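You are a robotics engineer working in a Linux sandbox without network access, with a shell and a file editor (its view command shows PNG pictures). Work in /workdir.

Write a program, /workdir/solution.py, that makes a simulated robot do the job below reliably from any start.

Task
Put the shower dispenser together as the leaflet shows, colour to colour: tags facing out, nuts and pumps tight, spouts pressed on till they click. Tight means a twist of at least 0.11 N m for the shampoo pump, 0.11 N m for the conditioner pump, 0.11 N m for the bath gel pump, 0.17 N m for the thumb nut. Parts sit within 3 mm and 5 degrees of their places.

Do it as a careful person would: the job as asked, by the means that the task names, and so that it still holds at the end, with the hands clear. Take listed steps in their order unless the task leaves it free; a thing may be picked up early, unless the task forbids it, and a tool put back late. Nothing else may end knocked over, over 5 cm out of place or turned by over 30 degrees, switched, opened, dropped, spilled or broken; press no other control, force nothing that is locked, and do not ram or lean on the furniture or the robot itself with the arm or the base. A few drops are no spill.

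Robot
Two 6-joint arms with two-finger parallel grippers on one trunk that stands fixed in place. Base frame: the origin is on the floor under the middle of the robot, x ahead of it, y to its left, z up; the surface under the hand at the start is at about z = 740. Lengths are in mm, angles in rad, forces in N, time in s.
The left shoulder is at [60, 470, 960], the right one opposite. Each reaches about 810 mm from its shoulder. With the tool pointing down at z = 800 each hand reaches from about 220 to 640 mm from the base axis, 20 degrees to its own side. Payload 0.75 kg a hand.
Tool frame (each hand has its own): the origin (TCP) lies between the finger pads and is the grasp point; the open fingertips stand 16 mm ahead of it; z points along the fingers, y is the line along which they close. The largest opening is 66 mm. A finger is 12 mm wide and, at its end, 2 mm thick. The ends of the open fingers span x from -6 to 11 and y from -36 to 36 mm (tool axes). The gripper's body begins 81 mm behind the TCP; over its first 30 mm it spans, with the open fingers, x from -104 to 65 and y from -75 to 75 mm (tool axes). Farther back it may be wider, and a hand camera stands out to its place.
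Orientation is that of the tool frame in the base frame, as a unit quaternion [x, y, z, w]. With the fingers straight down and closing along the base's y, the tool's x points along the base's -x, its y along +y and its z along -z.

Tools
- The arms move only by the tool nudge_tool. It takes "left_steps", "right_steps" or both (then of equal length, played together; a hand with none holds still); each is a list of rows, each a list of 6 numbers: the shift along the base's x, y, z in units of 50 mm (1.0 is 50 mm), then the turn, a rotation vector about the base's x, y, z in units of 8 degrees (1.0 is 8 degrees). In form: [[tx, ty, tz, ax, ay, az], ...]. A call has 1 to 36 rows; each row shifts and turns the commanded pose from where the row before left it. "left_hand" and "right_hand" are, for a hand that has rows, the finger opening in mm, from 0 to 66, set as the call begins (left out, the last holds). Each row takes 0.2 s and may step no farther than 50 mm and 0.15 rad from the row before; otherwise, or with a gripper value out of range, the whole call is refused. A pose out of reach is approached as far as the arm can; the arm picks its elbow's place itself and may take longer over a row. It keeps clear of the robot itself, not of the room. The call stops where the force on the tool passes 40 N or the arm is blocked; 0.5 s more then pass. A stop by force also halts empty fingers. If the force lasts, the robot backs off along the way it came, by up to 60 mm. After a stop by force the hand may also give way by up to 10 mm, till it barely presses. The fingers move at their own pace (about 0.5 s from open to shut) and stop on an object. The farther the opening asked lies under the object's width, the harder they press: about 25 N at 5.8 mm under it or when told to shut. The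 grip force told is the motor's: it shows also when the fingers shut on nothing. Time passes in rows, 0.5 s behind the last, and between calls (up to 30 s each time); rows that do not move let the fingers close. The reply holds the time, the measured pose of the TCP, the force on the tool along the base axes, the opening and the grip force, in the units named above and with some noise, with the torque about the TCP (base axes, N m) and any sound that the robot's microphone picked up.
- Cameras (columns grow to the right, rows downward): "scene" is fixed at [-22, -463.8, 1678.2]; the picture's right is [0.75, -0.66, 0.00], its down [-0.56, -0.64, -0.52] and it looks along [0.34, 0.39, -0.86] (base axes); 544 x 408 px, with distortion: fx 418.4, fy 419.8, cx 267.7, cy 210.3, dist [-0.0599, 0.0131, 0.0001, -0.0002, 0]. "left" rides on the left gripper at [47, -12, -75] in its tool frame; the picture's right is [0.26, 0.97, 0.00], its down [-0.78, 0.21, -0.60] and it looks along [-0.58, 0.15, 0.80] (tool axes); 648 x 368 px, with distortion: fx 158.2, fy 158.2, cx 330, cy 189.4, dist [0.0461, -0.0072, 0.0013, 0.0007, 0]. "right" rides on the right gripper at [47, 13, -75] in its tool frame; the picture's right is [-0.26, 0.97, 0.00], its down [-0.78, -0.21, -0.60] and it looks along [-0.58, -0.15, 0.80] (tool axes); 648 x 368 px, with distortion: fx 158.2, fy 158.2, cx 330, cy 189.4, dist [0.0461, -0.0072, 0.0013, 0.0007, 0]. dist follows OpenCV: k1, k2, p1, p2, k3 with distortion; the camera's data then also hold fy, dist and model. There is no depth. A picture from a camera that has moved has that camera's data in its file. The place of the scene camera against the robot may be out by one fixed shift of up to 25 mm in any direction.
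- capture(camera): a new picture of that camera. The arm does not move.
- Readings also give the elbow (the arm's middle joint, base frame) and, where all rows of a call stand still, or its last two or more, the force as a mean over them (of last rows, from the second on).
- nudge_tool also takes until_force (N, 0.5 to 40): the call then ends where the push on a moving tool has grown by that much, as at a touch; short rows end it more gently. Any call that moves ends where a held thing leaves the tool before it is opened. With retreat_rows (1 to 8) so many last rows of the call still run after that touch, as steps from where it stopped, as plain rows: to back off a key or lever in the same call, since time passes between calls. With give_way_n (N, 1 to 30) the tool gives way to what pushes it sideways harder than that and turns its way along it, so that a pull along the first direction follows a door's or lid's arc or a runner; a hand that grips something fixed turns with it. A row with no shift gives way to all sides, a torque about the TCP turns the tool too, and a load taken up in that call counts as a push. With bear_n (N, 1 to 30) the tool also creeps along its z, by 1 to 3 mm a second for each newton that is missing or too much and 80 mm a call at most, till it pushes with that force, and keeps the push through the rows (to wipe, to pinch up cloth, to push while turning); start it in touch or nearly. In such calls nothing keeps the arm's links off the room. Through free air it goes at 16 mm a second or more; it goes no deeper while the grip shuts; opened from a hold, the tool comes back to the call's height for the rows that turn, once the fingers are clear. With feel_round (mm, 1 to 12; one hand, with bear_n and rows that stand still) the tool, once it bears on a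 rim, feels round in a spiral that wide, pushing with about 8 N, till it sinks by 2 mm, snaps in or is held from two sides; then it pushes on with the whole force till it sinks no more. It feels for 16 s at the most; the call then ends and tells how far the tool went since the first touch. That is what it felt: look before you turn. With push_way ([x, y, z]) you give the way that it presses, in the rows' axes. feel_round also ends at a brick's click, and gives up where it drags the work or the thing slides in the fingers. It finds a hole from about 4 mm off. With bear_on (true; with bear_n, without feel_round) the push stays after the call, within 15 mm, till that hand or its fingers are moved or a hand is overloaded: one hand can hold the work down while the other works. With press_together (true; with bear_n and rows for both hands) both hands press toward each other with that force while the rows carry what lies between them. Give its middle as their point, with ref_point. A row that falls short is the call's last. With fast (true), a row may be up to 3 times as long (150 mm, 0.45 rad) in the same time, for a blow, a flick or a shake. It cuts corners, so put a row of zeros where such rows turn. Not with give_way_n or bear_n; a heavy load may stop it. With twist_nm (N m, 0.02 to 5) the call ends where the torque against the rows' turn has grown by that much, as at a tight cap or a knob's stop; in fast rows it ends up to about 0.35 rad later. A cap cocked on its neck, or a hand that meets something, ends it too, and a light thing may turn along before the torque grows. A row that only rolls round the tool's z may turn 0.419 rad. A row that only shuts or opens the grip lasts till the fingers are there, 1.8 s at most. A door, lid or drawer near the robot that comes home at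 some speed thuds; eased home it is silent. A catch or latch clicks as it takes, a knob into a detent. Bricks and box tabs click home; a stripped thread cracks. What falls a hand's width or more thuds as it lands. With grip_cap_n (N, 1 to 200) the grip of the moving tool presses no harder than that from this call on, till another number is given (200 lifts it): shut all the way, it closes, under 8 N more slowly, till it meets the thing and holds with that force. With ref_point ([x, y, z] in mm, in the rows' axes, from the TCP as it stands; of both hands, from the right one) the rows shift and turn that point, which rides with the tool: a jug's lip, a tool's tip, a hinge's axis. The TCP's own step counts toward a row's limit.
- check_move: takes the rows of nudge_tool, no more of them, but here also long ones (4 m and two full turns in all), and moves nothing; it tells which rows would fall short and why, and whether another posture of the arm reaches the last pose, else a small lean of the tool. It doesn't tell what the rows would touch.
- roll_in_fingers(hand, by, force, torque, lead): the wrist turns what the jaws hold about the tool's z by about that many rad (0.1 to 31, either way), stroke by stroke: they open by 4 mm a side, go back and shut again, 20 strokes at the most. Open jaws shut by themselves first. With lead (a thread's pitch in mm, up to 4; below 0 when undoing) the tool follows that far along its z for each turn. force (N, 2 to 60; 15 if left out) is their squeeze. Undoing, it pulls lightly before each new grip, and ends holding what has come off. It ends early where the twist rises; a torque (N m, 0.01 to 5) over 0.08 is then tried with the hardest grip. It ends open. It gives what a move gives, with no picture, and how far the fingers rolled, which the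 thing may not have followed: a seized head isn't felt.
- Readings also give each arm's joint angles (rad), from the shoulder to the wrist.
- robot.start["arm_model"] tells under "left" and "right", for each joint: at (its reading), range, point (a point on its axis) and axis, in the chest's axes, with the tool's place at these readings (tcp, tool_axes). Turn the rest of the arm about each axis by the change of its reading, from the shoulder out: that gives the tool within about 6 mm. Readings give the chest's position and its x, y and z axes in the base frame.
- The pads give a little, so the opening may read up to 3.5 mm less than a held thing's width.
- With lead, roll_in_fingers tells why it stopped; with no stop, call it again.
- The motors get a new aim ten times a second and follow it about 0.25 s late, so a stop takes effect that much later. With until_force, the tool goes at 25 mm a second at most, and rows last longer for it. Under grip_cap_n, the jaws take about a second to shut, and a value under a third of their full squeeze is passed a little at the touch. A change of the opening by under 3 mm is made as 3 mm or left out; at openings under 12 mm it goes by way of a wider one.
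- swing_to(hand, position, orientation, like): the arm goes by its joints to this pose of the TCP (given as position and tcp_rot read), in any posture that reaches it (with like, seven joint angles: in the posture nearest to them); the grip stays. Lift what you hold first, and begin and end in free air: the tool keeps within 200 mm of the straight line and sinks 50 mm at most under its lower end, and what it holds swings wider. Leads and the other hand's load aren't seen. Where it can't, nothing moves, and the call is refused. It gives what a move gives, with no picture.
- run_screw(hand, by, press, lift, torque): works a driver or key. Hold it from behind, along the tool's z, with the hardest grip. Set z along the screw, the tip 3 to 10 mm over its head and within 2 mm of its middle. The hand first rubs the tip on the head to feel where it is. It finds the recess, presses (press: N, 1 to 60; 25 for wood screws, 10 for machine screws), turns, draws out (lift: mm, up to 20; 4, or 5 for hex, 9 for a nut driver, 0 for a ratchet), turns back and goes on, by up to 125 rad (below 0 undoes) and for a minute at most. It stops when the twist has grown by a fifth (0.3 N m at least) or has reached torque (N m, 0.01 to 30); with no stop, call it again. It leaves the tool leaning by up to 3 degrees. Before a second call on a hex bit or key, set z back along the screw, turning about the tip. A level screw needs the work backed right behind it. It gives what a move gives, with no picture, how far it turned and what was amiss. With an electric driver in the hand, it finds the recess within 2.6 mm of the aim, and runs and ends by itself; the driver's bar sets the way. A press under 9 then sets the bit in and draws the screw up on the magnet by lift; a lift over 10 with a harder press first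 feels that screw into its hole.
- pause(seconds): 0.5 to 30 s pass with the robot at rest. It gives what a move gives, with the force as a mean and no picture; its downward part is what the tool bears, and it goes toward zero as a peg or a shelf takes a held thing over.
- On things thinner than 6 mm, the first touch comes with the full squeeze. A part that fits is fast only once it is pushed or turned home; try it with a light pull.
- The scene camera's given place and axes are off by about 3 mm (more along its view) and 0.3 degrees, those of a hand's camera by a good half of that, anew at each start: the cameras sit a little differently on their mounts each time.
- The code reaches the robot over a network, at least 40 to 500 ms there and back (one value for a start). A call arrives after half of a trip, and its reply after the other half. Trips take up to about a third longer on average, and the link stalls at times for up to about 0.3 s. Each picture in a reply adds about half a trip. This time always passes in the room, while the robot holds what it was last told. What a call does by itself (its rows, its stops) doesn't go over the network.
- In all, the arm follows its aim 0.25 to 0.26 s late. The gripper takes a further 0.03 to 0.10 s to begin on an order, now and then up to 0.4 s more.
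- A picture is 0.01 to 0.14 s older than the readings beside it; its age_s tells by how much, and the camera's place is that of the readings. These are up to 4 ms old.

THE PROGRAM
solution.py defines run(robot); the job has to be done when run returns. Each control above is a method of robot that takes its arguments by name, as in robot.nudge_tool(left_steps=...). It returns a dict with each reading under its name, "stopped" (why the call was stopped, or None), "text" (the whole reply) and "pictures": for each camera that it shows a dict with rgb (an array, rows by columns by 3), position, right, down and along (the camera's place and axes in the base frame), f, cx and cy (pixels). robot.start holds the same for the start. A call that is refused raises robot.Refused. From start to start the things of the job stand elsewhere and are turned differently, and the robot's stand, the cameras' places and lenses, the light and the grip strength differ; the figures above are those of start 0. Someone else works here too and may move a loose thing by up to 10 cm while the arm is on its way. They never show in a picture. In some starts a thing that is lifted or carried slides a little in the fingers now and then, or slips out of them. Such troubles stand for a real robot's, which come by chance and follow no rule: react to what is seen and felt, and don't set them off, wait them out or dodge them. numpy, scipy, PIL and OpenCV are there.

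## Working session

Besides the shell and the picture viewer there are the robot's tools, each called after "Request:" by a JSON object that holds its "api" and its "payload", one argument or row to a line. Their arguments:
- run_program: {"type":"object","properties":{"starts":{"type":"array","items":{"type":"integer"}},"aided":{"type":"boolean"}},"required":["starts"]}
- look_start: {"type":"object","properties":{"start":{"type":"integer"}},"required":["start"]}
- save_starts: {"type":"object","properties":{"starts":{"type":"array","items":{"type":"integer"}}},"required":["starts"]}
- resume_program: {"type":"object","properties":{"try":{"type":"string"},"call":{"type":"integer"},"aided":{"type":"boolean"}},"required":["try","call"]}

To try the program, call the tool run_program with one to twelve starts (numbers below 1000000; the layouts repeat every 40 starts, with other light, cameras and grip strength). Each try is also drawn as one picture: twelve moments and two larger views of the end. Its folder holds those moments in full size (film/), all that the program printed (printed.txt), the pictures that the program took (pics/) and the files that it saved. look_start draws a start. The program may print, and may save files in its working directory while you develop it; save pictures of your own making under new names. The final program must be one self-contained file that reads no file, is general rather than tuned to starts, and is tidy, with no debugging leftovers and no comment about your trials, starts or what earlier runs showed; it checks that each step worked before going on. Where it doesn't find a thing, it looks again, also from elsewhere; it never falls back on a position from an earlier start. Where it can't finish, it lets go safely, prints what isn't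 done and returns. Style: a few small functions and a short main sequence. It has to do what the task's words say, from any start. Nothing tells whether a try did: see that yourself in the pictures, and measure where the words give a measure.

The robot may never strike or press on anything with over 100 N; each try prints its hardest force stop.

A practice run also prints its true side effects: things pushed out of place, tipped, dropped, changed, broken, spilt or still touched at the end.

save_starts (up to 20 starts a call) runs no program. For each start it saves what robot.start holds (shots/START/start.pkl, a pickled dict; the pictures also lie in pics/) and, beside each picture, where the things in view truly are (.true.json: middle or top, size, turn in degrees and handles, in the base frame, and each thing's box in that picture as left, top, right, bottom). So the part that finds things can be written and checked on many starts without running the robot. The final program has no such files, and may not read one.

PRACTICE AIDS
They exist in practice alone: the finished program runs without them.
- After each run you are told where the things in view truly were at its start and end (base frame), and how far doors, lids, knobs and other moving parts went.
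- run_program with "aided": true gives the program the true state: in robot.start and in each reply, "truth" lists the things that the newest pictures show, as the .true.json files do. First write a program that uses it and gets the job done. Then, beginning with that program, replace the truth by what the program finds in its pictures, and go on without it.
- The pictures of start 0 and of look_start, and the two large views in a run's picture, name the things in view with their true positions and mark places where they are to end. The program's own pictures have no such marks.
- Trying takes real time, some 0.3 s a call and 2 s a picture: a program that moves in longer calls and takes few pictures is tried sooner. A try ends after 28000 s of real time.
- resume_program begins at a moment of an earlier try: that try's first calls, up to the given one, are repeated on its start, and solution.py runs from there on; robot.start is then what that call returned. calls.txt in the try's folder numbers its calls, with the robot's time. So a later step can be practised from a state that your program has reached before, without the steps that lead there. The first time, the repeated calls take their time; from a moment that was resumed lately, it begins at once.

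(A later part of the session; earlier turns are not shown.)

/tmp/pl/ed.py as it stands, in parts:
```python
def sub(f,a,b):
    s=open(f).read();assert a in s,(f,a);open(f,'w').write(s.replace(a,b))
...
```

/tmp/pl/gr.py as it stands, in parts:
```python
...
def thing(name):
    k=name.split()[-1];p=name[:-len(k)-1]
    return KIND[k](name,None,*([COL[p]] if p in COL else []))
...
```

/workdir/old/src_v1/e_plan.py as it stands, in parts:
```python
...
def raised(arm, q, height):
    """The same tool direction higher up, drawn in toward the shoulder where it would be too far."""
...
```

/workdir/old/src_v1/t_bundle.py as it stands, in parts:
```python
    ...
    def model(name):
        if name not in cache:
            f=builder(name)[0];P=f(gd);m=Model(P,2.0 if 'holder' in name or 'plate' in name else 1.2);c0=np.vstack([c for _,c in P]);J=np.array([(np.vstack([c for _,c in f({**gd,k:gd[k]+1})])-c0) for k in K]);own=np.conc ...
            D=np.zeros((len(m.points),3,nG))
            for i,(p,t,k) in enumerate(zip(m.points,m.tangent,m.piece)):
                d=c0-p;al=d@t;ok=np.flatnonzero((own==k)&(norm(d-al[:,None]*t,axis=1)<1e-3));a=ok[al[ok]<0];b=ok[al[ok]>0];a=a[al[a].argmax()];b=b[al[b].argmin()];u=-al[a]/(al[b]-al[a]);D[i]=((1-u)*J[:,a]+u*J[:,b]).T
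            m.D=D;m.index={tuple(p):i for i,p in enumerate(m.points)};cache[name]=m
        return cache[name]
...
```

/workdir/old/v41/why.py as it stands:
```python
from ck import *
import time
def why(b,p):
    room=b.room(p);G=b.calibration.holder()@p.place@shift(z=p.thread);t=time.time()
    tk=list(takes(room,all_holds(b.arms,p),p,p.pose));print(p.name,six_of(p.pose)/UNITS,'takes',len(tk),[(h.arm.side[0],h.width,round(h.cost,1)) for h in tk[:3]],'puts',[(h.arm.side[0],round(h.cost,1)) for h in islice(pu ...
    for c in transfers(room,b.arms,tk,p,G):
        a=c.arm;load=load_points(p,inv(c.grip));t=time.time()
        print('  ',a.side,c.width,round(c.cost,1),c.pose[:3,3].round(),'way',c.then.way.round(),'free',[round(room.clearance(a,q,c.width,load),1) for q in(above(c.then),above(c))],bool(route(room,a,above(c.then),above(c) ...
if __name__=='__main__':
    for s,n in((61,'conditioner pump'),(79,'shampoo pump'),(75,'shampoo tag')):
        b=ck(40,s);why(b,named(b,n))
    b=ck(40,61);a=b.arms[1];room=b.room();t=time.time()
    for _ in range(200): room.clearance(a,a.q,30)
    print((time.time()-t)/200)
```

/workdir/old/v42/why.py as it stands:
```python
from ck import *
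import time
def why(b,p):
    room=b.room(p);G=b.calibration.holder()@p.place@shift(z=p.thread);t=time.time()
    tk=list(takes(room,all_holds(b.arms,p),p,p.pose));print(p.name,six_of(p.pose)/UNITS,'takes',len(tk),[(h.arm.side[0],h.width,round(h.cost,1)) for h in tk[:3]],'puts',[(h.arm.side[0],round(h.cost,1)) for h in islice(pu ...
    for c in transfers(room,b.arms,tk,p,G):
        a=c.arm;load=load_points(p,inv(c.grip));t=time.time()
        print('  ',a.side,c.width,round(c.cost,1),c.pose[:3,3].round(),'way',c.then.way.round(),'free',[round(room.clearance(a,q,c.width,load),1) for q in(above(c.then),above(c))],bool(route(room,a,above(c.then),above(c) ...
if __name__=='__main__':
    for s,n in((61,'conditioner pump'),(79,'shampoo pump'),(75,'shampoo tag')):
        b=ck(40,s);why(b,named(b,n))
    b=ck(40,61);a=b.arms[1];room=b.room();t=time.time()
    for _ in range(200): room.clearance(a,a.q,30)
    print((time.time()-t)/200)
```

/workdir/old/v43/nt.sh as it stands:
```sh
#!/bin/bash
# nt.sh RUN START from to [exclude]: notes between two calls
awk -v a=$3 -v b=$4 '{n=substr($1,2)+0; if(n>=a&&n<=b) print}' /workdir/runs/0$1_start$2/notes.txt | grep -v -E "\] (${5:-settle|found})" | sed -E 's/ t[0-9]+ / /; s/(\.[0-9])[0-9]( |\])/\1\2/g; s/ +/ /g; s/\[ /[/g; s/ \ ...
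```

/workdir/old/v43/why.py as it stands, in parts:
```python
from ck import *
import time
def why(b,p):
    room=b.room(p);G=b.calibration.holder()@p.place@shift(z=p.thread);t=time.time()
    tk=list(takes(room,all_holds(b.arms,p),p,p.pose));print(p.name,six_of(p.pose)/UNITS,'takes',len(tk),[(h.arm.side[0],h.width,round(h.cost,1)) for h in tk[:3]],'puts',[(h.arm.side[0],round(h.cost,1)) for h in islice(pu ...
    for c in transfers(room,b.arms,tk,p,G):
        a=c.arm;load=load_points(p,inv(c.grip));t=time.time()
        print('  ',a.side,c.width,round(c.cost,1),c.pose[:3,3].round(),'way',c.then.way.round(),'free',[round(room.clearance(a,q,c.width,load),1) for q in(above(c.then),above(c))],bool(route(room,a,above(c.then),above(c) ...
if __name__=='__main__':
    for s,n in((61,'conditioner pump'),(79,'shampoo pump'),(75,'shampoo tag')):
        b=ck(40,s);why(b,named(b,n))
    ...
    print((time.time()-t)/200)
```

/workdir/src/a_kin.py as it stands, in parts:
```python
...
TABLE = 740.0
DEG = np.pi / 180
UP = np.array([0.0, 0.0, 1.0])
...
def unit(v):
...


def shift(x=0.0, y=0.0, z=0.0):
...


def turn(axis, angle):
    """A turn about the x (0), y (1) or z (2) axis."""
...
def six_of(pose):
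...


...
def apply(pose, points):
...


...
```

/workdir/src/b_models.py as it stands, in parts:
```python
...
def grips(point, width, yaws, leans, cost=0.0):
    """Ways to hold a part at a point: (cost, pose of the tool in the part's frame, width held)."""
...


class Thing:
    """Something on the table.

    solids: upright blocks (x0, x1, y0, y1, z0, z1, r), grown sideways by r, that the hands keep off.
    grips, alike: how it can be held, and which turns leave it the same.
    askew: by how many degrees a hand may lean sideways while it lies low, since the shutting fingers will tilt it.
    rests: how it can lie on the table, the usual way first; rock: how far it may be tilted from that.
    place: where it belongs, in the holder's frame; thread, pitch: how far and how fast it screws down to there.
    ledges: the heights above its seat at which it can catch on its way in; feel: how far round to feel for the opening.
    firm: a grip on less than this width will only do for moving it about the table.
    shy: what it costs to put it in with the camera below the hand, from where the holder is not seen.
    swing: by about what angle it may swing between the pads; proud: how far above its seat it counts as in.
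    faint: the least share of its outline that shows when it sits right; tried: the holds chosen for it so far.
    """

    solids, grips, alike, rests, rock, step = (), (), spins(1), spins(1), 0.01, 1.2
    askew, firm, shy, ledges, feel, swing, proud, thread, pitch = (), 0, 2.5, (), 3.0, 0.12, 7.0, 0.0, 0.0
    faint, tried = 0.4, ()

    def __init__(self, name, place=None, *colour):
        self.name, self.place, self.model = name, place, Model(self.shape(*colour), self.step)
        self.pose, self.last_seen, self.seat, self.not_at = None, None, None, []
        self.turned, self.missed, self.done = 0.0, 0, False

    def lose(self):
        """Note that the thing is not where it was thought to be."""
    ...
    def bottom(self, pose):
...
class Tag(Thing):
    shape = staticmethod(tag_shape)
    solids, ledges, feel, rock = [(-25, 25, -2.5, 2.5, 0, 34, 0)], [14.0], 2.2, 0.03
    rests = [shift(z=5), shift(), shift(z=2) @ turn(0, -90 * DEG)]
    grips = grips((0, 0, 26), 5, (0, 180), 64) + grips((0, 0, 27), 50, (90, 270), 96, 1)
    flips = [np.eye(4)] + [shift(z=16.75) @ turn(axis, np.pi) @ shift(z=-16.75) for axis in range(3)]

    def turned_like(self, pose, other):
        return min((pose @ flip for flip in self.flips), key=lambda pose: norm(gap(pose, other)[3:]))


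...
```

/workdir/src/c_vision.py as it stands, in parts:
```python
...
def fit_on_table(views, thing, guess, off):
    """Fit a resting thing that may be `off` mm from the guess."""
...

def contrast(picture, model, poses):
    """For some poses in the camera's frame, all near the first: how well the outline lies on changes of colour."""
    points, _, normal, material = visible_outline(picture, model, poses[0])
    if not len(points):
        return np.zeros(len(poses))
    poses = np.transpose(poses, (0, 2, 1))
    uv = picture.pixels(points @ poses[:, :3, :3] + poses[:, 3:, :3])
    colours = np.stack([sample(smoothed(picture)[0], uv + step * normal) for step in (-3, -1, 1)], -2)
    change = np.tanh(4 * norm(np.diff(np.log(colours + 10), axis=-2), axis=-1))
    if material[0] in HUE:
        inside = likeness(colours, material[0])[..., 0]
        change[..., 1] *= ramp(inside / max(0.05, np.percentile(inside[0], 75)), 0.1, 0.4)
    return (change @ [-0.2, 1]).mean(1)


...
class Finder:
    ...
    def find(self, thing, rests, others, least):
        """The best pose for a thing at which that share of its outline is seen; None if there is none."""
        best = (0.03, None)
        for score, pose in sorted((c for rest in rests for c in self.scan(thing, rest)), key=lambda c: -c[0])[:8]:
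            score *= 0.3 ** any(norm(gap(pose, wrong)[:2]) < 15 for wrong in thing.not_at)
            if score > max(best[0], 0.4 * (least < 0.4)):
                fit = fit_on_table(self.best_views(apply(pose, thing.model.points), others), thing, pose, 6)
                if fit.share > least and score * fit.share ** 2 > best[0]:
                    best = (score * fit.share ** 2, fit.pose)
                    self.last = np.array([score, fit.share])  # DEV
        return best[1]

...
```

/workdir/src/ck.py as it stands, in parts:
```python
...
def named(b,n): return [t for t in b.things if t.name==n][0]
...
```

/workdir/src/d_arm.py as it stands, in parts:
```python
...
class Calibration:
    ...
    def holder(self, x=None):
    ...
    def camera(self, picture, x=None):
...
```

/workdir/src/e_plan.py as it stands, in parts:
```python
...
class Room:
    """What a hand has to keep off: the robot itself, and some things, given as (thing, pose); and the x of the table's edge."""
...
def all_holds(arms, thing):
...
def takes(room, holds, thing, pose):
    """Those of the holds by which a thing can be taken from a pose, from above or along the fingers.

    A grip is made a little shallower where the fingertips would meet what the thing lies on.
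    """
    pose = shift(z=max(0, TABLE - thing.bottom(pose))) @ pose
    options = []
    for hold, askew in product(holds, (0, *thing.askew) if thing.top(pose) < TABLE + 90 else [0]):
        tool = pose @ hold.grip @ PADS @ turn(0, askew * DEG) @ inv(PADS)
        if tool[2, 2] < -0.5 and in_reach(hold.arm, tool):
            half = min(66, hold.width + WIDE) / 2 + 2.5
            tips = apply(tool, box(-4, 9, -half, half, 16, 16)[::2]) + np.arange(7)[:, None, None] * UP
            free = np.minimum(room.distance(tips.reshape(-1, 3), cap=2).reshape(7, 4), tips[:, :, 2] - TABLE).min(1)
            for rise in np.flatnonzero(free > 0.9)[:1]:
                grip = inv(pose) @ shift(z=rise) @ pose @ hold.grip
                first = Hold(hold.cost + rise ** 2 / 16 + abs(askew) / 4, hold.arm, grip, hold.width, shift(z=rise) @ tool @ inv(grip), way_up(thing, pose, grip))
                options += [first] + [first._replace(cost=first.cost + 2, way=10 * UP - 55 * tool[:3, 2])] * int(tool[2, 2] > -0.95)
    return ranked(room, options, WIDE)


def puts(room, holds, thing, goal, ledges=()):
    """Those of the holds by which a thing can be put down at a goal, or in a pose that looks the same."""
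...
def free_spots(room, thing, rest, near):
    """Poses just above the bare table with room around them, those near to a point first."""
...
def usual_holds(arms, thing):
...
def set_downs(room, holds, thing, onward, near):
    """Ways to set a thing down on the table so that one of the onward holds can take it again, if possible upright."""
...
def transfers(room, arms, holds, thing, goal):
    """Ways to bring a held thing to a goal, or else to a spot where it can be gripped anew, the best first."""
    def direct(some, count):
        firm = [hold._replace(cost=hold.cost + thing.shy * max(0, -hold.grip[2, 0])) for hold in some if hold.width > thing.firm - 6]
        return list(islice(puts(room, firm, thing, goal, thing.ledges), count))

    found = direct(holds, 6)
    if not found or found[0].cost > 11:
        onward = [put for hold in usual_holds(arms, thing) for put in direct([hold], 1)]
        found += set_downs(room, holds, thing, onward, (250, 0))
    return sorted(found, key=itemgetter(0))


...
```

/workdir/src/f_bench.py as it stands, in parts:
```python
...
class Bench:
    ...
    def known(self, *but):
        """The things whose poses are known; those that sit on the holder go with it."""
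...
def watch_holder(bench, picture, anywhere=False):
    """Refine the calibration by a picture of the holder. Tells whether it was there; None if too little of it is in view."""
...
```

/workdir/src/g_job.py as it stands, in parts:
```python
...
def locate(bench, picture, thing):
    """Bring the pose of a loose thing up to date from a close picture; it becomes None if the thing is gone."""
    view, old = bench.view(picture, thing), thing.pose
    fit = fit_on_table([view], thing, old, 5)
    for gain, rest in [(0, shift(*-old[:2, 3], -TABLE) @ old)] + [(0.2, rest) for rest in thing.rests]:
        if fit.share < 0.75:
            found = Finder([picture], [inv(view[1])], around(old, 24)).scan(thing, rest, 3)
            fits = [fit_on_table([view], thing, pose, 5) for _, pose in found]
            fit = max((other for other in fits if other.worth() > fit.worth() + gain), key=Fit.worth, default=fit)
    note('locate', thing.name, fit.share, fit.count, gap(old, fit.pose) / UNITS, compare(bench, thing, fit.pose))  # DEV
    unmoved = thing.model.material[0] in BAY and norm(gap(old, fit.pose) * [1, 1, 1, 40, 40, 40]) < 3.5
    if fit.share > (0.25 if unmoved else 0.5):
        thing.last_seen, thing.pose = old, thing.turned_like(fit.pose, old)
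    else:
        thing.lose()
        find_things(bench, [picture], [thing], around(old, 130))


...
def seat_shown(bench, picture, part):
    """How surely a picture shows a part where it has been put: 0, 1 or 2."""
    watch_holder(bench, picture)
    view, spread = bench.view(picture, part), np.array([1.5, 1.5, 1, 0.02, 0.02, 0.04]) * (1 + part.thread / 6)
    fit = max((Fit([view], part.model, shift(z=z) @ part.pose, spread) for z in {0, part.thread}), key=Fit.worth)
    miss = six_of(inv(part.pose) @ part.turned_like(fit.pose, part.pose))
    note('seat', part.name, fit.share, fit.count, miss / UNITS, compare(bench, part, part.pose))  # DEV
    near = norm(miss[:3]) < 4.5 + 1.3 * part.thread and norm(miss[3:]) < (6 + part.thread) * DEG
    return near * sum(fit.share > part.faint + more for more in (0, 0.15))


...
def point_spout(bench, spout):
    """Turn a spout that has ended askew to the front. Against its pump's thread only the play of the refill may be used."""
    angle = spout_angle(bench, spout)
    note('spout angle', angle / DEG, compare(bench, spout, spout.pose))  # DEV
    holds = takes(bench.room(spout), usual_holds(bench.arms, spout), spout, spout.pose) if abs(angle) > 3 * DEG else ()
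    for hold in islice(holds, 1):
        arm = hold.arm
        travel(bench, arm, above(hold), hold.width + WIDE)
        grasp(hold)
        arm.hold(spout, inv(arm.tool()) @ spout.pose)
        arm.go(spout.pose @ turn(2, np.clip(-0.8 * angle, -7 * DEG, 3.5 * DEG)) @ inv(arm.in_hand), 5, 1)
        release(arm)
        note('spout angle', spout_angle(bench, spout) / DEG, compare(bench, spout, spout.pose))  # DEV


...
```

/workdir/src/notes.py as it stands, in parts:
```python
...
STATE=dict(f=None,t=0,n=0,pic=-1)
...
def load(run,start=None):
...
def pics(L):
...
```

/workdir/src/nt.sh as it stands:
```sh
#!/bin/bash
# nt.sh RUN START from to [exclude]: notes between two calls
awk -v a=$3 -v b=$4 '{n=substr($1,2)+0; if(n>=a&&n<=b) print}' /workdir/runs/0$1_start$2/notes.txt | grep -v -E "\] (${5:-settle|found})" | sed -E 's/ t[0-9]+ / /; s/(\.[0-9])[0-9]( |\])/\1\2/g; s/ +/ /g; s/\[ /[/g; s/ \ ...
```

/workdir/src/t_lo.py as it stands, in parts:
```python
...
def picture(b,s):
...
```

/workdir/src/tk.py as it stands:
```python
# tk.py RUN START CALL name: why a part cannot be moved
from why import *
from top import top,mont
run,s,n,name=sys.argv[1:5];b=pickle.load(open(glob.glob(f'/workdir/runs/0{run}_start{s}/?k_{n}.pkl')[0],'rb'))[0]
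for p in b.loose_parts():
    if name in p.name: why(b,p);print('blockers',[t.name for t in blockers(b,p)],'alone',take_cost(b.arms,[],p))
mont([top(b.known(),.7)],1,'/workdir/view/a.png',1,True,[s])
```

```bash
cd /workdir/src && cat ed.py && sed -n 1,58p b_models.py && sed -n 1,150p c_vision.py
```

```text
def sub(f,a,b):
    s=open(f).read();assert a in s,(f,a);open(f,'w').write(s.replace(a,b))
def between(f,a,b,new):
    s=open(f).read();i=s.index(a);j=s.index(b,i+1) if b else len(s);open(f,'w').write(s[:i]+new+s[j:])
from a_kin import *  # DEV

# ---------------------------------------------------------------- shapes of the parts


class Model:
    """A thing made of convex pieces, each given as (material, corner points)."""

    def __init__(self, pieces, step=2.0):
        self.pieces, self.corners = pieces, np.vstack([corners for _, corners in pieces])
        self.material = np.array([material for material, _ in pieces] + ["none"])
        planes, samples = [], []
        for k, (_, corners) in enumerate(pieces):
            hull = ConvexHull(corners)
            faces = hull.equations
            planes.append(np.unique(faces.round(4) + 0.0, axis=0))
            for (f, j), g in np.ndenumerate(hull.neighbors):
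                if g > f and faces[f, :3] @ faces[g, :3] < 0.9995:
                    a, b = corners[np.delete(hull.simplices[f], j)]
                    n = max(1, round(norm(b - a) / step))
                    samples += [(k, *(a + (b - a) * (i + 0.5) / n), *unit(b - a), *faces[f], *faces[g]) for i in range(n)]
        self.first = np.cumsum([0] + [len(p) for p in planes[:-1]])
        self.planes = np.vstack(planes)
        piece, self.points, self.tangent, self.face1, self.face2 = np.split(np.array(samples), [1, 4, 7, 11], 1)
        self.piece = piece[:, 0].astype(int)
        self.centre = (self.points.min(0) + self.points.max(0)) / 2
        self.radius = norm(self.points - self.centre, axis=1).max() + step

    def cast(self, eye, rays):
        """How far each ray goes before it meets the thing, and the piece that it meets (-1: none)."""
        slope = (rays @ self.planes[:, :3].T).astype(np.float32)
        slope[slope == 0] = 1e-9
        t = -(self.planes @ np.r_[eye, 1]).astype(np.float32) / slope
        enter = np.maximum.reduceat(np.where(slope < 0, t, 0), self.first, 1)
        leave = np.minimum.reduceat(np.where(slope > 0, t, np.inf), self.first, 1)
        enter[enter > leave] = np.inf
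        depth = enter.min(1)
        return depth, np.where(np.isfinite(depth), enter.argmin(1), -1)

    def outline(self, eye, clear=0.012):
        """The samples where, seen from `eye`, a material ends; their outward directions; the material."""
        e = np.r_[eye, 1]
        i = np.flatnonzero((self.face1 @ e) * (self.face2 @ e) < 0)
        reach, rays = norm(self.points[i] - eye, axis=1), unit(self.points[i] - eye)
        out = unit(np.cross(self.tangent[i], rays))
        out *= np.sign(np.sum(out * (self.face1[i, :3] + self.face2[i, :3]), 1))[:, None]
        (d0, inner), (d1, outer), (_, beyond) = (self.cast(eye, rays + out * s) for s in (-3e-4, 3e-4, clear))
        own, of = self.material[self.piece[i]], self.material
        ok = ((of[inner] == own) & ((inner == self.piece[i]) | (d0 > reach - 1)) & (of[outer] != own)
              & (of[beyond] == of[outer]) & (d1 > reach - 1.5) & (own != "unseen"))
        return i[ok], out[ok], own[ok]


def box(x0, x1, y0, y1, z0, z1):
    return np.array(list(product((x0, x1), (y0, y1), (z0, z1))), float)


def lathe(profile, x=0.0, y=0.0, sides=24):
from b_models import *  # DEV

# ---------------------------------------------------------------- fitting shapes to pictures


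class Picture:
    """One picture, with the camera's pose as it was given and the things known to stand in the way."""

    def __init__(self, data):
        self.rgb = np.ascontiguousarray(data["rgb"], np.uint8)
        self.size = np.array(self.rgb.shape[1::-1])
        self.focal = np.array([data["f"], data.get("fy", data["f"])])
        self.centre = np.array([data["cx"], data["cy"]]) - 0.5
        self.dist = np.array(data.get("dist", np.zeros(5)), float)
        u, _, v = np.linalg.svd(np.array([data["right"], data["down"], data["along"]], float).T)
        self.given = shift(*data["position"])
        self.given[:3, :3] = u @ v
        self.screens = []

    def pixels(self, points):
        """Where points of the camera's frame show."""
        z = np.maximum(points[..., 2], 1e-3)
        x, y = points[..., 0] / z, points[..., 1] / z
        r = np.minimum(x * x + y * y, 6.5)
        k1, k2, p1, p2 = self.dist[:4]
        g = 1 + k1 * r + k2 * r * r
        xy = np.stack([x * g + 2 * p1 * x * y + p2 * (r + 2 * x * x), y * g + p1 * (r + 2 * y * y) + 2 * p2 * x * y], -1)
        return np.clip(xy * self.focal + self.centre, -9e3, 9e3)

    def rays(self, pixels):
        xy = ((np.asarray(pixels, float) - self.centre) / self.focal).reshape(-1, 1, 2)
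        xy = cv2.undistortPointsIter(xy, np.eye(3), self.dist, None, None, (3, 30, 1e-8))[:, 0]
        return unit(np.c_[xy, np.ones(len(xy))])

    def shows(self, points, screens=None, border=3):
        """Which points of the camera's frame are in the picture and not hidden."""
        uv = self.pixels(points)
        ok = (points[:, 2] > 10) & np.all((uv > border) & (uv < self.size - 1 - border), 1)
        reach, rays = norm(points, axis=1), unit(points)
        for model, pose in self.screens if screens is None else screens:
            near = ok & (norm(np.cross(rays, apply(pose, model.centre)), axis=1) < model.radius)
            if near.any():
                ok[near] = model.cast(inv(pose)[:3, 3], rays[near] @ pose[:3, :3])[0] > reach[near] - 1
        return ok


@lru_cache(4)
def smoothed(picture):
    """The picture a little blurred: as it is, and in linear light."""
    levels = np.linspace(0, 1, 256, dtype=np.float32)
    return [cv2.GaussianBlur(cv2.LUT(picture.rgb, 255 * levels ** power), (0, 0), 0.6) for power in (1, 2.2)]


def sample(image, pixels):
    return cv2.remap(image, pixels.astype(np.float32), None, cv2.INTER_LINEAR, borderMode=cv2.BORDER_REPLICATE)


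def ramp(values, none, full):
    return np.clip((values - none) / (full - none), 0, 1)


HUE = {"green": (-0.7, 1.6, -0.9), "pink": (0.7, -1.6, 0.9), "yellow": (0.2, 0.75, -2.7)}


def likeness(colours, material):
    """For rows of colours taken across an edge: a number that falls where the material ends."""
    r, g, b = np.moveaxis(colours, -1, 0)
    light = r + g + b + 15
    level = light.mean(-1, keepdims=True)
    if material == "black":
        return -light / level
    if material == "white":
        return 3 * b / level
    if material == "bright":
        return -np.cumsum(norm(np.diff(colours, axis=-2, prepend=colours[..., :1, :]), axis=-1), -1) / level
    if material == "pink":
        return 2 * (r + b - 2 * g) / light + 0.15 * ramp(r, 215, 250) * ramp(np.minimum(r, b) - g, 0, 6)
    return {"green": 2 * (g - r), "yellow": r + g - 2 * b}.get(material, 3 * (b - r)) / light


def visible_outline(picture, model, pose, screens=None):
    """Outline of a model at `pose` in the camera's frame: its points, pixels, normals and materials."""
    i, out, material = model.outline(inv(pose)[:3, 3])
    points, out = apply(pose, model.points[i]), out @ pose[:3, :3].T
    uv = picture.pixels(points)
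    along = unit(picture.pixels(points + model.tangent[i] @ pose[:3, :3].T * 0.1) - uv)
    normal = along[:, ::-1] * [1, -1]
    normal *= np.sign(np.sum(normal * (picture.pixels(points + out * 0.1) - uv), 1))[:, None]
    keep = np.unique(np.c_[(uv / 1.5).round(), normal.round()], axis=0, return_index=True)[1]
    aside = out * norm(points, axis=1)[:, None] * 2 / picture.focal[0]
    for s in (-1, 1):
        keep = keep[picture.shows((points + s * aside)[keep], screens)]
    return model.points[i[keep]], uv[keep], normal[keep], material[keep]


def nearest_edges(picture, uv, normal, material, reach):
    """Along each normal: how far off the best edge of that material lies, and how sure it is (0 to 1)."""
    steps = np.arange(-reach - 1.5, reach + 1.6, 0.5)
    line = uv[:, None] + normal[:, None] * steps[:, None]
    beside = (normal[:, ::-1] * [0.8, -0.8])[:, None]
    soft, linear = (sum(sample(image, line + s * beside) for s in (-1, 0, 1)) / 3 for image in smoothed(picture))
    like = np.zeros(soft.shape[:2])
    for m in set(material):
        like[material == m] = likeness(soft[material == m], m)
        if m in HUE:
            linear[material == m] += (linear[material == m] @ HUE[m])[..., None] * HUE[m]
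    slope = norm(linear[:, 1:-3] - linear[:, 3:-1] + linear[:, :-4] - linear[:, 4:], axis=2)
    peak = (slope[:, 1:-1] >= slope[:, :-2]) & (slope[:, 1:-1] > slope[:, 2:])
    steps = steps[3:-3]
    score = np.where(peak, np.minimum(like[:, 1:-5] - like[:, 5:-1], 0.6), 0) * np.exp(-0.5 * (steps / reach) ** 2)
    row, best = np.arange(len(uv)), score.argmax(1)
    a, b, c = (slope[row, best + k] for k in range(3))
    offset = steps[best] + np.clip(0.25 * (a - c) / np.minimum(a - 2 * b + c, -1e-6), -0.25, 0.25)
    return offset, np.clip((score[row, best] - 0.04) / 0.12, 0, 1)


class Fit:
    """The pose that lays a model's outline on the edges of one or more views.

    A view is (picture, pose of the reference frame in the camera's, screens); `spread` is how far
    the guess may be off along and about the axes of the frame `about`, by default its own.
    """

    def __init__(self, views, model, guess, spread, reaches=(6, 4, 3, 2), about=None):
        self.pose, self.share, self.count, self.information = guess, 0.0, 0, np.zeros((6, 6))
        about = guess if about is None else about
        inner, x, prior = inv(about) @ guess, np.zeros(6), np.diag(1 / np.square(spread))
        for reach in reaches:
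            pairs, sure = [], []
            for picture, frame, screens in views:
                points, uv, normal, material = visible_outline(picture, model, frame @ about @ pose_of(x) @ inner, screens)
                if len(uv):
                    offset, weight = nearest_edges(picture, uv, normal, material, reach)
                    pairs.append((picture, frame @ about, apply(inner, points), uv + normal * offset[:, None], normal))
                    sure.extend(weight)
            self.shown = len(sure)
            if len(sure) < 8:
                return
            for softness in (0.5, 0.35, 0.25):
                miss = self.misses(pairs, x + np.eye(7, 6) * 1e-4)
                miss, slopes = miss[6], (miss[:6] - miss[6]) / 1e-4
                weight = np.array(sure) / (1 + (miss / (reach * softness)) ** 2) * 2 / reach ** 2
                information = slopes * weight @ slopes.T
                x -= np.linalg.solve(information + prior, slopes @ (weight * miss) + prior @ x)
        hit = (np.array(sure) > 0) & (abs(self.misses(pairs, [x])[0]) < 1.2)
        self.pose, self.share, self.count, self.information = about @ pose_of(x) @ inner, hit.mean(), hit.sum(), information

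    def worth(self):
        return self.count / (self.shown + 20)
```

```bash
cd /workdir/src && cat > e.py <<'E'
from ed import *
sub('c_vision.py','''def contrast(picture''','''def grounded(thing, pose, others):
    """The pose of a resting part, lifted onto the base of the holder or of a stand if it lies over one."""
    middle = apply(pose, thing.model.pieces[0][1].mean(0))
    for other in others if thing.place is not None else ():
        *size, height = other.solids[0][1::2]
        if isinstance(other, (Holder, TagStand, PumpStand)) and np.all(abs(apply(inv(other.pose), middle)[:2]) < size):
            return shift(z=TABLE + height - thing.bottom(pose)) @ pose
    return pose


def contrast(picture''')
sub('c_vision.py','others), thing, pose, 6)','others), thing, grounded(thing, pose, others), 6)')
sub('g_job.py','fits = [fit_on_table([view], thing, pose, 5) for','fits = [fit_on_table([view], thing, grounded(thing, pose, bench.known()), 5) for')
sub('b_models.py','''    grips = grips((0, 0, 26), 5, (0, 180), 64) + grips((0, 0, 27), 50, (90, 270), 96, 1)
''','''    grips = (grips((0, 0, 26), 5, (0, 180), 64) + grips((0, 0, 27), 50, (90, 270), 96, 1)
             + [(cost, shift(z=16.75) @ turn(0, side * DEG) @ grip, width) for (cost, grip, width), side in product(grips((), 34, (0, 180), 48, 6), (90, -90))])
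''')
sub('g_job.py','''    """How surely a picture shows a part where it has been put: 0, 1 or 2."""
    watch_holder(bench, picture)
    view, spread = bench.view(picture, part), np.array([1.5, 1.5, 1, 0.02, 0.02, 0.04]) * (1 + part.thread / 6)
''','''    """How surely a picture shows a part where it has been put: 0, 1 or 2. A tag seen edge on tells nothing."""
    watch_holder(bench, picture)
    view, spread = bench.view(picture, part), np.array([1.5, 1.5, 1, 0.02, 0.02, 0.04]) * (1 + part.thread / 6)
    if isinstance(part, Tag) and abs(unit(inv(view[1] @ part.pose)[:3, 3])[1]) < 0.3:
        return 0
''')
E
python3 e.py; export OMP_NUM_THREADS=1; python3 tk.py 50 182 209 "shampoo tag"; cat t_lo.py; cat ck.py
```

```text
shampoo tag [267.64 375.39 744.12 -88.28  22.85 -24.06] takes 0 [] puts [('l', np.float64(0.8)), ('l', np.float64(1.0)), ('l', np.float64(1.0))] 0.1
blockers [] alone 6.453867419739806
from ck import *
from data import jq
class R: last={}
def picture(b,s):
    p=Picture(notes.pic(s));a=[a for a in b.arms if a.side==s['cam']][0];p.arm=a;p.q=inverse(a.side,p.given@inv(a.mount))
    p.screens=[(fingers(round(s['r'][a.side+'_gripper_width'])),inv(b.calibration.mount(a)))];b.robot=R;R.last={'truth':s['truth']};return p
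if __name__=='__main__':
    b,H=pickle.load(open('/workdir/runs/046_start142/tk_703.pkl','rb'));notes.STATE['H']=H;P=notes.pics(notes.load(46,142));t=named(b,'conditioner spout');good=named(ck(46,142,0),t.name).pose
    for i in(123,126,136,145,157):
        for old in(good,shift(*good[:3,3])@turn(2,1)@t.rests[1]):
            t.pose=old;locate(b,picture(b,P[i]),t)
# helpers for checkpoints
from g_job import *
import pickle,glob,sys,notes
def cks(run,s): return sorted(glob.glob(f'/workdir/runs/{int(run):03d}_start{s}/ck_*.pkl'),key=lambda f:int(f.split('_')[-1][:-4]))
def ck(run,s,k=-1): return pickle.load(open(cks(run,s)[k],'rb'))[0]
def named(b,n): return [t for t in b.things if t.name==n][0]
if __name__=='__main__':
    from top import top,mont
    B=[ck(*a.split('_')) for a in sys.argv[1:]]
    mont([top(b.known(),.5) for b in B],2,'/workdir/view/a.png',1,True,sys.argv[1:])
```

```bash
cd /workdir/src && export OMP_NUM_THREADS=1; cat > /tmp/t.py <<'E'
from why import *
b=pickle.load(open('/workdir/runs/050_start182/tk_209.pkl','rb'))[0];p=named(b,'shampoo tag')
H=[h for h in all_holds(b.arms,p) if h.width==34]
for w in(34,50):
  H=[h for h in all_holds(b.arms,p) if h.width==w]
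  for t in b.known(p):
    n=len(list(takes(Room([(t,t.pose)]),H,p,p.pose)))
    print(w,t.name,n,end='; ')
  print()
s=named(b,'tag stand');print(six_of(s.pose)/UNITS, apply(inv(s.pose)@p.pose,box(-25,25,0,0,0,33.5))[[0,1,4,5]])
E
PYTHONPATH=. python3 /tmp/t.py
```

```text
Traceback (most recent call last):
  File "/tmp/t.py", line 1, in <module>
    from why import *
  File "/workdir/src/why.py", line 1, in <module>
    from ck import *
  File "/workdir/src/ck.py", line 2, in <module>
    from g_job import *
  File "/workdir/src/g_job.py", line 1, in <module>
    from f_bench import *  # DEV
    ^^^^^^^^^^^^^^^^^^^^^
  File "/workdir/src/f_bench.py", line 1, in <module>
    from e_plan import *  # DEV
    ^^^^^^^^^^^^^^^^^^^^
  File "/workdir/src/e_plan.py", line 1, in <module>
    from d_arm import *  # DEV
    ^^^^^^^^^^^^^^^^^^^
  File "/workdir/src/d_arm.py", line 1, in <module>
    from c_vision import *  # DEV
    ^^^^^^^^^^^^^^^^^^^^^^
  File "/workdir/src/c_vision.py", line 1, in <module>
    from b_models import *  # DEV
    ^^^^^^^^^^^^^^^^^^^^^^
  File "/workdir/src/b_models.py", line 1, in <module>
    from a_kin import *  # DEV
    ^^^^^^^^^^^^^^^^^^^
  File "/workdir/src/a_kin.py", line 2, in <module>
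    import cv2
ModuleNotFoundError: No module named 'cv2'
```

```bash
cd /workdir/src && export OMP_NUM_THREADS=1; cp /tmp/t.py t.py; python3 t.py
```

```text
34 holder 9; 34 leaflet 9; 34 roll 9; 34 pump stand 9; 34 lock plate 9; 34 plate rest 9; 34 tag stand 0; 34 shampoo refill 6; 34 conditioner refill 9; 34 bath gel refill 9; 34 shampoo pump 9; 34 conditioner pump 9; 34 bath gel pump 9; 34 shampoo spout 9; 34 conditioner spout 9; 34 bath gel spout 9; 34 conditioner tag 9; 34 bath gel tag 9; 34 thumb nut 9; 34 thumb nut 9; 
50 holder 8; 50 leaflet 8; 50 roll 8; 50 pump stand 8; 50 lock plate 8; 50 plate rest 8; 50 tag stand 0; 50 shampoo refill 8; 50 conditioner refill 8; 50 bath gel refill 8; 50 shampoo pump 8; 50 conditioner pump 8; 50 bath gel pump 8; 50 shampoo spout 8; 50 conditioner spout 8; 50 bath gel spout 8; 50 conditioner tag 8; 50 bath gel tag 8; 50 thumb nut 8; 50 thumb nut 8; 
[331.06 374.58 742.75  -0.05   0.19 115.85] [[49.04 70.79  0.96]
 [67.89 43.1   0.88]
 [ 7.71 42.65  1.68]
 [26.57 14.96  1.6 ]]
```

```bash
cd /workdir/src && export OMP_NUM_THREADS=1; cat > e.py <<'E'
from ed import *
sub('b_models.py','''             + [(cost, shift(z=16.75) @ turn(0, side * DEG) @ grip, width) for (cost, grip, width), side in product(grips((), 34, (0, 180), 48, 6), (90, -90))])
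''','''             + [(cost, shift(x, 0, 16.75) @ turn(0, side * DEG) @ grip, width)
                for (cost, grip, width), x, side in product(grips((), 34, (0, 180), 48, 6), (0, -16, 16), (90, -90))])
''')
sub('g_job.py','if abs(angle) > 3 * DEG else ()','if abs(angle) > 4.2 * DEG else ()')
sub('g_job.py','np.clip(-0.8 * angle,','np.clip(-0.65 * angle,')
E
python3 e.py;  python3 tk.py 50 182 209 "shampoo tag"; cat > t.py <<'E'
from t_lo import *
for s,n,name,ids in((158,221,'bath gel tag',range(52,72)),(154,310,'shampoo tag',range(103,125)),(158,221,'shampoo tag',range(52,72))):
    b,H=pickle.load(open(f'/workdir/runs/050_start{s}/ck_{n}.pkl','rb'));notes.STATE['H']=H;P=notes.pics(notes.load(50,s));t=named(b,name);t.done=False
    for i in ids:
        p=picture(b,P[i]);b.known();e=inv(inv(b.calibration.camera(p))@t.pose)[:3,3]
        if norm(e)<260: print(i,e.round(),seat_shown(b,p,t))
E
python3 t.py | grep -v "learn\|unseen" | cut -c1-120
```

```text
shampoo tag [267.64 375.39 744.12 -88.28  22.85 -24.06] takes 4 [('l', 34, np.float64(10.2)), ('l', 34, np.float64(11.0)), ('l', 34, np.float64(11.1))] puts [('l', np.float64(0.8)), ('l', np.float64(1.0)), ('l', np.float64(1.0))] 0.1
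blockers [] alone 6.453867419739806
52 [-56. -15. 153.] 0
seat bath gel tag 0.17 8 [ 0.46 -0.5   0.07  0.17  0.09 -0.45] TRUE [ 0.7 -0.7  6. ] yaw 0 tilt 17
60 [ -6.  66. 188.] 0
65 [-128.   37.  169.] 0
103 [ 72.   7. 132.] 0
107 [ 45. -13. 162.] 0
108 [ 45. -12. 116.] 0
109 [ 45. -13. 153.] 0
113 [120. -13. 161.] 0
114 [120. -13. 159.] 0
118 [107. -14. 155.] 0
119 [105. -12. 111.] 0
120 [107. -14. 149.] 0
52 [ 94. -15. 153.] 0
60 [144.  66. 188.] 0
64 [ 20.  36. 245.] 0
65 [ 22.  37. 170.] 0
66 [ 22.  38. 248.] 0
70 [-44.  37. 177.] 0
```

```bash
cd /workdir/src && export OMP_NUM_THREADS=1; cat > e.py <<'E'
from ed import *
sub('b_models.py','rests = [shift(z=5), shift(), shift(z=2) @ turn(0, -90 * DEG)]','rests = [shift(z=5), shift()] + [shift(z=2) @ turn(0, side * DEG) for side in (-90, 90)]')
E
python3 e.py;  python3 tk.py 50 182 209 "shampoo tag"; cat exp.py; cat hook3.py; grep -n "^ *\(179\|180\|221\|163\)\b" ../runs/050_start158/calls.txt | cut -c1-150; ls ../runs/050_start158/*.pkl ../runs/050_start182/*.pkl | xargs -n1 basename | tr '\n' ' '
```

```text
shampoo tag [267.64 375.39 744.12 -88.28  22.85 -24.06] takes 4 [('l', 34, np.float64(10.2)), ('l', 34, np.float64(11.0)), ('l', 34, np.float64(11.1))] puts [('l', np.float64(0.8)), ('l', np.float64(1.0)), ('l', np.float64(1.0))] 0.2
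blockers [] alone 6.453867419739806
import g_job,pickle,os,notes,json
from g_job import *
def run(robot):
    cfg=json.load(open('/workdir/src/cfg.json'))
    if cfg.get('hook'): __import__(cfg['hook'])
    if robot.start['time']>1:
        bench,H=pickle.load(open(cfg['ck'],'rb'));bench.robot=robot;notes.STATE['n']=int(cfg['ck'].split('_')[-1][:-4])
        if H is not None: notes.STATE['H']=H
        for a in bench.arms: a.robot=robot
        g_job.Bench=lambda robot:bench;g_job.get_bearings=lambda bench:None
    g_job.run(robot)
import g_job
from g_job import *
def poses(bench):
    arm=bench.arms[1]
    for q2,q3,q5 in((1.09,.72,1),(1.0,.9,1),(.66,1.55,.8)):
        yield max(([a,q2,q3,0,q5,0] for a in np.arange(-.2,.7,.05)),key=lambda q:bench.room().clearance(arm,np.array(q),40))
def hook(bench):
    arm=bench.arms[1];rng=np.random.default_rng(1)
    for q in poses(bench):
        T=arm.tool(np.array(q))
        travel(bench,arm,arm.joints(shift(z=40)@T),40);note('q',q)
        for k in range(14):
            tool=shift(*rng.normal(size=3)*2)@T
            arm.follow(arm.path(line(arm.tool(),shift(z=40)@tool,25)),opening=40)
            arm.go(shift(z=28)@tool);arm.go(shift(z=3)@tool,15);arm.settle(tool,1.0);before=arm.tool()
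            if k%2: arm.relax(0)
            else: arm.send([arm.aim]*2,0)
            note('SHIFT',q[2],k%2,gap(before,arm.tool())[:3],'miss',gap(tool,arm.tool())[:3])
g_job.assemble=hook
163:163 362.3 s capture
179:179 383.0 s capture
180:180 388.0 s nudge_tool
221:221 486.6 s capture
ck_122.pkl ck_151.pkl ck_179.pkl ck_221.pkl ck_296.pkl ck_320.pkl ck_344.pkl ck_377.pkl ck_453.pkl ck_524.pkl ck_53.pkl ck_583.pkl ck_645.pkl ck_714.pkl ck_814.pkl ck_845.pkl log.pkl tk_205.pkl tk_246.pkl tk_264.pkl tk_722.pkl tk_757.pkl tk_778.pkl ck_125.pkl ck_152.pkl ck_53.pkl ck_95.pkl log.pkl tk_163.pkl tk_173.pkl tk_209.pkl tk_246.pkl tk_272.pkl tk_280.pkl tk_288.pkl tk_296.pkl 
```

```bash
cd /workdir/src && export OMP_NUM_THREADS=1; cat > t.py <<'E'
from why import *
b=pickle.load(open('/workdir/runs/050_start182/tk_209.pkl','rb'))[0];p=named(b,'shampoo tag')
room=b.room(p);G=b.calibration.holder()@p.place
tk=list(takes(room,all_holds(b.arms,p),p,p.pose))
on=[put for hold in usual_holds(b.arms,p) for put in islice(puts(room,[hold],p,G,p.ledges),1)]
print([(h.arm.side[0],h.width,h.grip[:3,2].round(1)) for h in on if h.width==50])
print(p.pose)
for rest in p.rests:
    S=free_spots(room,p,rest,(250,0));print(p.bottom(rest),len(S),sum(len(list(islice(puts(room,tk,p,s),1))) for s in S[:100]),sum(len(list(islice(takes(room,on,p,shift(z=-SET_DOWN)@s),1))) for s in S[:100]))
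E
python3 t.py
```

```text
[('l', 50, array([-0. , -0.1, -1. ])), ('l', 50, array([ 0.,  0., -1.])), ('l', 50, array([ 0. ,  0.1, -1. ])), ('l', 50, array([ 0. ,  0.3, -1. ])), ('l', 50, array([ 0. ,  0.4, -0.9])), ('l', 50, array([ 0. ,  0.1, -1. ])), ('l', 50, array([-0., -0., -1.])), ('l', 50, array([-0. , -0.1, -1. ]))]
[[  0.87   0.01   0.5  267.64]
 [ -0.5   -0.01   0.87 375.39]
 [  0.02  -1.    -0.01 744.12]
 [  0.     0.     0.     1.  ]]
5.0 1065 0 84
0.0 1055 0 84
0.0 732 51 0
0.0 728 0 0
```

```bash
cd /workdir/src && export OMP_NUM_THREADS=1; cat > e.py <<'E'
from ed import *
sub('e_plan.py','''        found += set_downs(room, holds, thing, onward, (250, 0))
    return sorted(found, key=itemgetter(0))''','''        found += set_downs(room, holds, thing, onward, (250, 0))
    return sorted(found, key=itemgetter(0)) or set_downs(room, holds, thing, usual_holds(arms, thing), (350, 0))''')
E
python3 e.py;  python3 tk.py 50 182 209 "shampoo tag"
cat > hook4.py <<'E'
# stop after the steps named in cfg
import g_job,json
cfg=json.load(open('/workdir/src/cfg.json'));old=g_job.assemble
def hook(bench):
    bench.steps=bench.steps[:cfg['steps']];old(bench)
g_job.assemble=hook
E
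echo '{"ck":"/workdir/runs/050_start182/tk_163.pkl","hook":"hook4","steps":1}' > cfg.json
```

```text
shampoo tag [267.64 375.39 744.12 -88.28  22.85 -24.06] takes 4 [('l', 34, np.float64(10.2)), ('l', 34, np.float64(11.0)), ('l', 34, np.float64(11.1))] puts [('l', np.float64(0.8)), ('l', np.float64(1.0)), ('l', np.float64(1.0))] 0.1
blockers [] alone 6.453867419739806
```

Request:
{"api": "resume_program", "payload": {
  "try": "050_start182",
  "call": 163,
  "aided": true
}}

```text
start 182: the program ran to its end; ended at 613 s after 143 calls; force stops 0; side effects: none; picture: runs/051_start182/film.png
truly, at the start (base frame, mm): dispenser holder middle [343.0, 100.0, 809.0], turned -90.0 degrees; shampoo refill middle [477.0, 303.0, 809.0], turned -170.0 degrees; shampoo tag middle [310.0, 445.0, 762.0], turned -65.0 degrees; conditioner refill middle [490.0, 80.0, 809.0], turned 157.0 degrees; conditioner tag middle [376.0, 304.0, 762.0], turned -65.0 degrees; bath gel refill middle [458.0, 565.0, 809.0], turned 131.0 degrees; bath gel tag middle [343.0, 374.0, 762.0], turned -65.0 degrees; lock plate middle [200.0, 290.0, 755.0], turned -88.0 degrees; shampoo pump middle [310.0, -77.0, 751.0], turned 87.0 degrees; shampoo spout middle [339.0, -349.0, 750.0], turned -45.0 degrees; conditioner pump middle [264.0, -6.0, 754.0], turned -105.0 degrees; conditioner spout middle [230.0, -192.0, 750.0], turned -99.0 degrees; bath gel pump middle [412.0, -234.0, 753.0], turned -113.0 degrees; bath gel spout middle [440.0, -78.0, 750.0], turned -155.0 degrees; thumb nut middle [463.0, -13.0, 746.0], turned -2.0 degrees; thumb nut middle [277.0, -143.0, 746.0], turned 12.0 degrees
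truly, at the end (base frame, mm): dispenser holder middle [343.0, 100.0, 809.0], turned -90.0 degrees; shampoo refill middle [477.0, 303.0, 809.0], turned -170.0 degrees; shampoo tag middle [285.0, 387.0, 745.0], turned -31.0 degrees; conditioner refill middle [586.0, 487.0, 809.0], turned -180.0 degrees; conditioner tag middle [297.0, 100.0, 765.0], turned -90.0 degrees; bath gel refill middle [458.0, 565.0, 809.0], turned 131.0 degrees; bath gel tag middle [298.0, 25.0, 765.0], turned -90.0 degrees; lock plate middle [200.0, 290.0, 755.0], turned -88.0 degrees; shampoo pump middle [363.0, -429.0, 751.0], turned 90.0 degrees; shampoo spout middle [339.0, -349.0, 750.0], turned -45.0 degrees; conditioner pump middle [506.0, -429.0, 751.0], turned 47.0 degrees; conditioner spout middle [230.0, -192.0, 750.0], turned -99.0 degrees; bath gel pump middle [412.0, -234.0, 753.0], turned -113.0 degrees; bath gel spout middle [435.0, -496.0, 750.0], turned 134.0 degrees; thumb nut middle [297.0, -250.0, 746.0], turned 122.0 degrees; tag stand middle [342.0, 375.0, 747.0], turned -65.0 degrees
Stopped: no hand can move the shampoo tag. Not done: shampoo tag
```

```bash
cd /workdir/src && export OMP_NUM_THREADS=1; cat > e.py <<'E'
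from ed import *
sub('e_plan.py','np.arange(7)[:, None, None] * UP','np.arange(thing.shallow + 1)[:, None, None] * UP')
sub('e_plan.py','.reshape(7, 4)','.reshape(-1, 4)')
sub('b_models.py','''    faint, tried = 0.4, ()''','''    faint, tried, shallow = 0.4, (), 6''')
sub('b_models.py','''    firm: a grip on less than this width will only do for moving it about the table.''','''    firm: a grip on less than this width will only do for moving it about the table; shallow: how far a grip may be raised.''')
sub('b_models.py','solids, ledges, feel, rock = [(-25, 25, -2.5, 2.5, 0, 34, 0)], [14.0], 2.2, 0.03','solids, ledges, feel, rock, shallow = [(-25, 25, -2.5, 2.5, 0, 34, 0)], [14.0], 2.2, 0.03, 9')
E
python3 e.py;  python3 tk.py 50 182 209 "shampoo tag"
```

```text
shampoo tag [267.64 375.39 744.12 -88.28  22.85 -24.06] takes 6 [('l', 34, np.float64(10.2)), ('l', 34, np.float64(11.0)), ('l', 34, np.float64(11.1))] puts [('l', np.float64(0.8)), ('l', np.float64(1.0)), ('l', np.float64(1.0))] 0.1
   left 34 19.8 [517. 128. 748.] way [ 0.  0. 33.] free [np.float64(20.7), np.float64(30.0)] True True 0.2
   left 34 20.0 [522. 105. 748.] way [ 0.  0. 33.] free [np.float64(20.7), np.float64(30.0)] True True 0.2
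   left 34 20.1 [482.  93. 748.] way [ 0.  0. 33.] free [np.float64(20.7), np.float64(30.0)] True True 0.2
   left 34 20.4 [522. 140. 748.] way [ 0.  0. 33.] free [np.float64(20.7), np.float64(22.2)] True True 0.2
   left 34 20.6 [493. 128. 748.] way [ 0.  0. 34.] free [np.float64(21.2), np.float64(30.0)] True True 0.2
   left 34 20.7 [505. 123. 748.] way [ 0.  0. 34.] free [np.float64(21.2), np.float64(30.0)] True True 0.2
blockers [] alone 6.162841240654425
```

Request:
{"api": "resume_program", "payload": {
  "try": "050_start182",
  "call": 163,
  "aided": true
}}

```text
start 182: the program ran to its end; ended at 391 s after 58 calls; force stops 0; side effects: none; picture: runs/052_start182/film.png
truly, at the start (base frame, mm): dispenser holder middle [343.0, 100.0, 809.0], turned -90.0 degrees; shampoo refill middle [477.0, 303.0, 809.0], turned -170.0 degrees; shampoo tag middle [310.0, 445.0, 762.0], turned -65.0 degrees; conditioner refill middle [490.0, 80.0, 809.0], turned 157.0 degrees; conditioner tag middle [376.0, 304.0, 762.0], turned -65.0 degrees; bath gel refill middle [458.0, 565.0, 809.0], turned 131.0 degrees; bath gel tag middle [343.0, 374.0, 762.0], turned -65.0 degrees; lock plate middle [200.0, 290.0, 755.0], turned -88.0 degrees; shampoo pump middle [310.0, -77.0, 751.0], turned 87.0 degrees; shampoo spout middle [339.0, -349.0, 750.0], turned -45.0 degrees; conditioner pump middle [264.0, -6.0, 754.0], turned -105.0 degrees; conditioner spout middle [230.0, -192.0, 750.0], turned -99.0 degrees; bath gel pump middle [412.0, -234.0, 753.0], turned -113.0 degrees; bath gel spout middle [440.0, -78.0, 750.0], turned -155.0 degrees; thumb nut middle [463.0, -13.0, 746.0], turned -2.0 degrees; thumb nut middle [277.0, -143.0, 746.0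], turned 12.0 degrees
truly, at the end (base frame, mm): dispenser holder middle [343.0, 101.0, 809.0], turned -90.0 degrees; shampoo refill middle [477.0, 303.0, 809.0], turned -170.0 degrees; shampoo tag middle [297.0, 177.0, 765.0], turned -91.0 degrees; conditioner refill middle [490.0, 80.0, 809.0], turned 157.0 degrees; conditioner tag middle [297.0, 101.0, 765.0], turned -91.0 degrees; bath gel refill middle [458.0, 565.0, 809.0], turned 131.0 degrees; bath gel tag middle [297.0, 27.0, 765.0], turned -90.0 degrees; lock plate middle [200.0, 290.0, 755.0], turned -88.0 degrees; shampoo pump middle [310.0, -77.0, 751.0], turned 87.0 degrees; shampoo spout middle [339.0, -349.0, 750.0], turned -45.0 degrees; conditioner pump middle [506.0, -429.0, 751.0], turned 47.0 degrees; conditioner spout middle [230.0, -192.0, 750.0], turned -99.0 degrees; bath gel pump middle [412.0, -234.0, 753.0], turned -113.0 degrees; bath gel spout middle [440.0, -78.0, 750.0], turned -155.0 degrees; thumb nut middle [463.0, -13.0, 746.0], turned -2.0 degrees; thumb nut middle [277.0, -143.0, 746.0], turned 12.0 degrees
```

```bash
cd /workdir/src && ./nt.sh 52 182 163 400 'settle|learn|edges'
```

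```text
[165 p-1] ===== holder real 4
[169 p1] found shampoo tag [0.3 0.6] [312.6 180.9 749.8 69.6 -68.8 -68.7]
[169 p1] ===== shampoo tag real 9
[171 p2] locate shampoo tag 0.6 38 [0.4 1.2 -0.0 -0.0 -0.1 -0.3] TRUE [4. -6.4 15.2] yaw -180 tilt 0
[171 p2] ink -1 0.30
[171 p2] chose shampoo tag left 17.4 50 [458.1 163.1 748.5] 6.0 0
[173 p3] locate shampoo tag 0.5 40 [-5.2 -1.0 0.2 0.0 -0.0 0.9] TRUE [3.3 -1.7 15.] yaw -1 tilt 0
[180 p3] grasp 50 43.6 32.7 [2.5 2.5 -1.1 0.1 0.9 0.5]
[180 p3] TROUBLE the fingers did not shut as they should
[184 p4] locate shampoo tag 0.4 38 [4.8 2.5 0.3 0.1 -0.0 -0.6] TRUE [6.6 -6.5 14.6] yaw -1 tilt 0
[188 p6] found shampoo tag [0.5 0.7] [289.2 178.0 747.8 0.1 -0.1 -90.0]
[190 p7] locate shampoo tag 0.4 27 [0.6 0.7 0.2 -0.0 0.0 0.4] TRUE [1.8 -0.2 -0.1] yaw -1 tilt 0
[190 p7] ink -1 0.27
[190 p7] chose shampoo tag left 1.6 5 [289.4 178. 748.] 0.0 0
[192 p8] locate shampoo tag 0.8 75 [1.0 -1.5 -0.0 0.0 -2.3 -0.9] TRUE [0.2 -0.6 -0.1] yaw 0 tilt 0
[199 p8] grasp 5 3.4 33.1 [1.4 -1.2 -0.6 0.4 0.6 0.6]
[201 p9] in hand shampoo tag [0.8 0.2 -0.0 0.0 0.0 -0.1]
[203 p10] in hand shampoo tag [0.2 0.1 -0.0 0.0 0.0 -0.2]
[203 p10] hover TRUE [-0.5 0.1 0.3] yaw -1 tilt 1
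[212 p10] sink [-0.6 0.7 -0.1 0.2 0.3 -0.0]
[213 p11] in hand shampoo tag [-0.0 0. -0. 0.0 -0.0 0.0]
[213 p11] passed 0.4 TRUE [-0.4 -0.3 0.1] yaw -1 tilt 0
[215 p11] placed TRUE [-1. 0.3 0.] yaw -1 tilt 0
[218 p13] seat shampoo tag 0.4 26 [-0.5 0.4 0.0 -0.0 -0.1 -0.1] TRUE [-1. 0.3 0.] yaw -1 tilt 0
[220 p14] seat shampoo tag 0.5 33 [-0.9 0.1 0.1 -0.2 -0.1 -1.0] TRUE [-1. 0.3 0.] yaw -1 tilt 0
```

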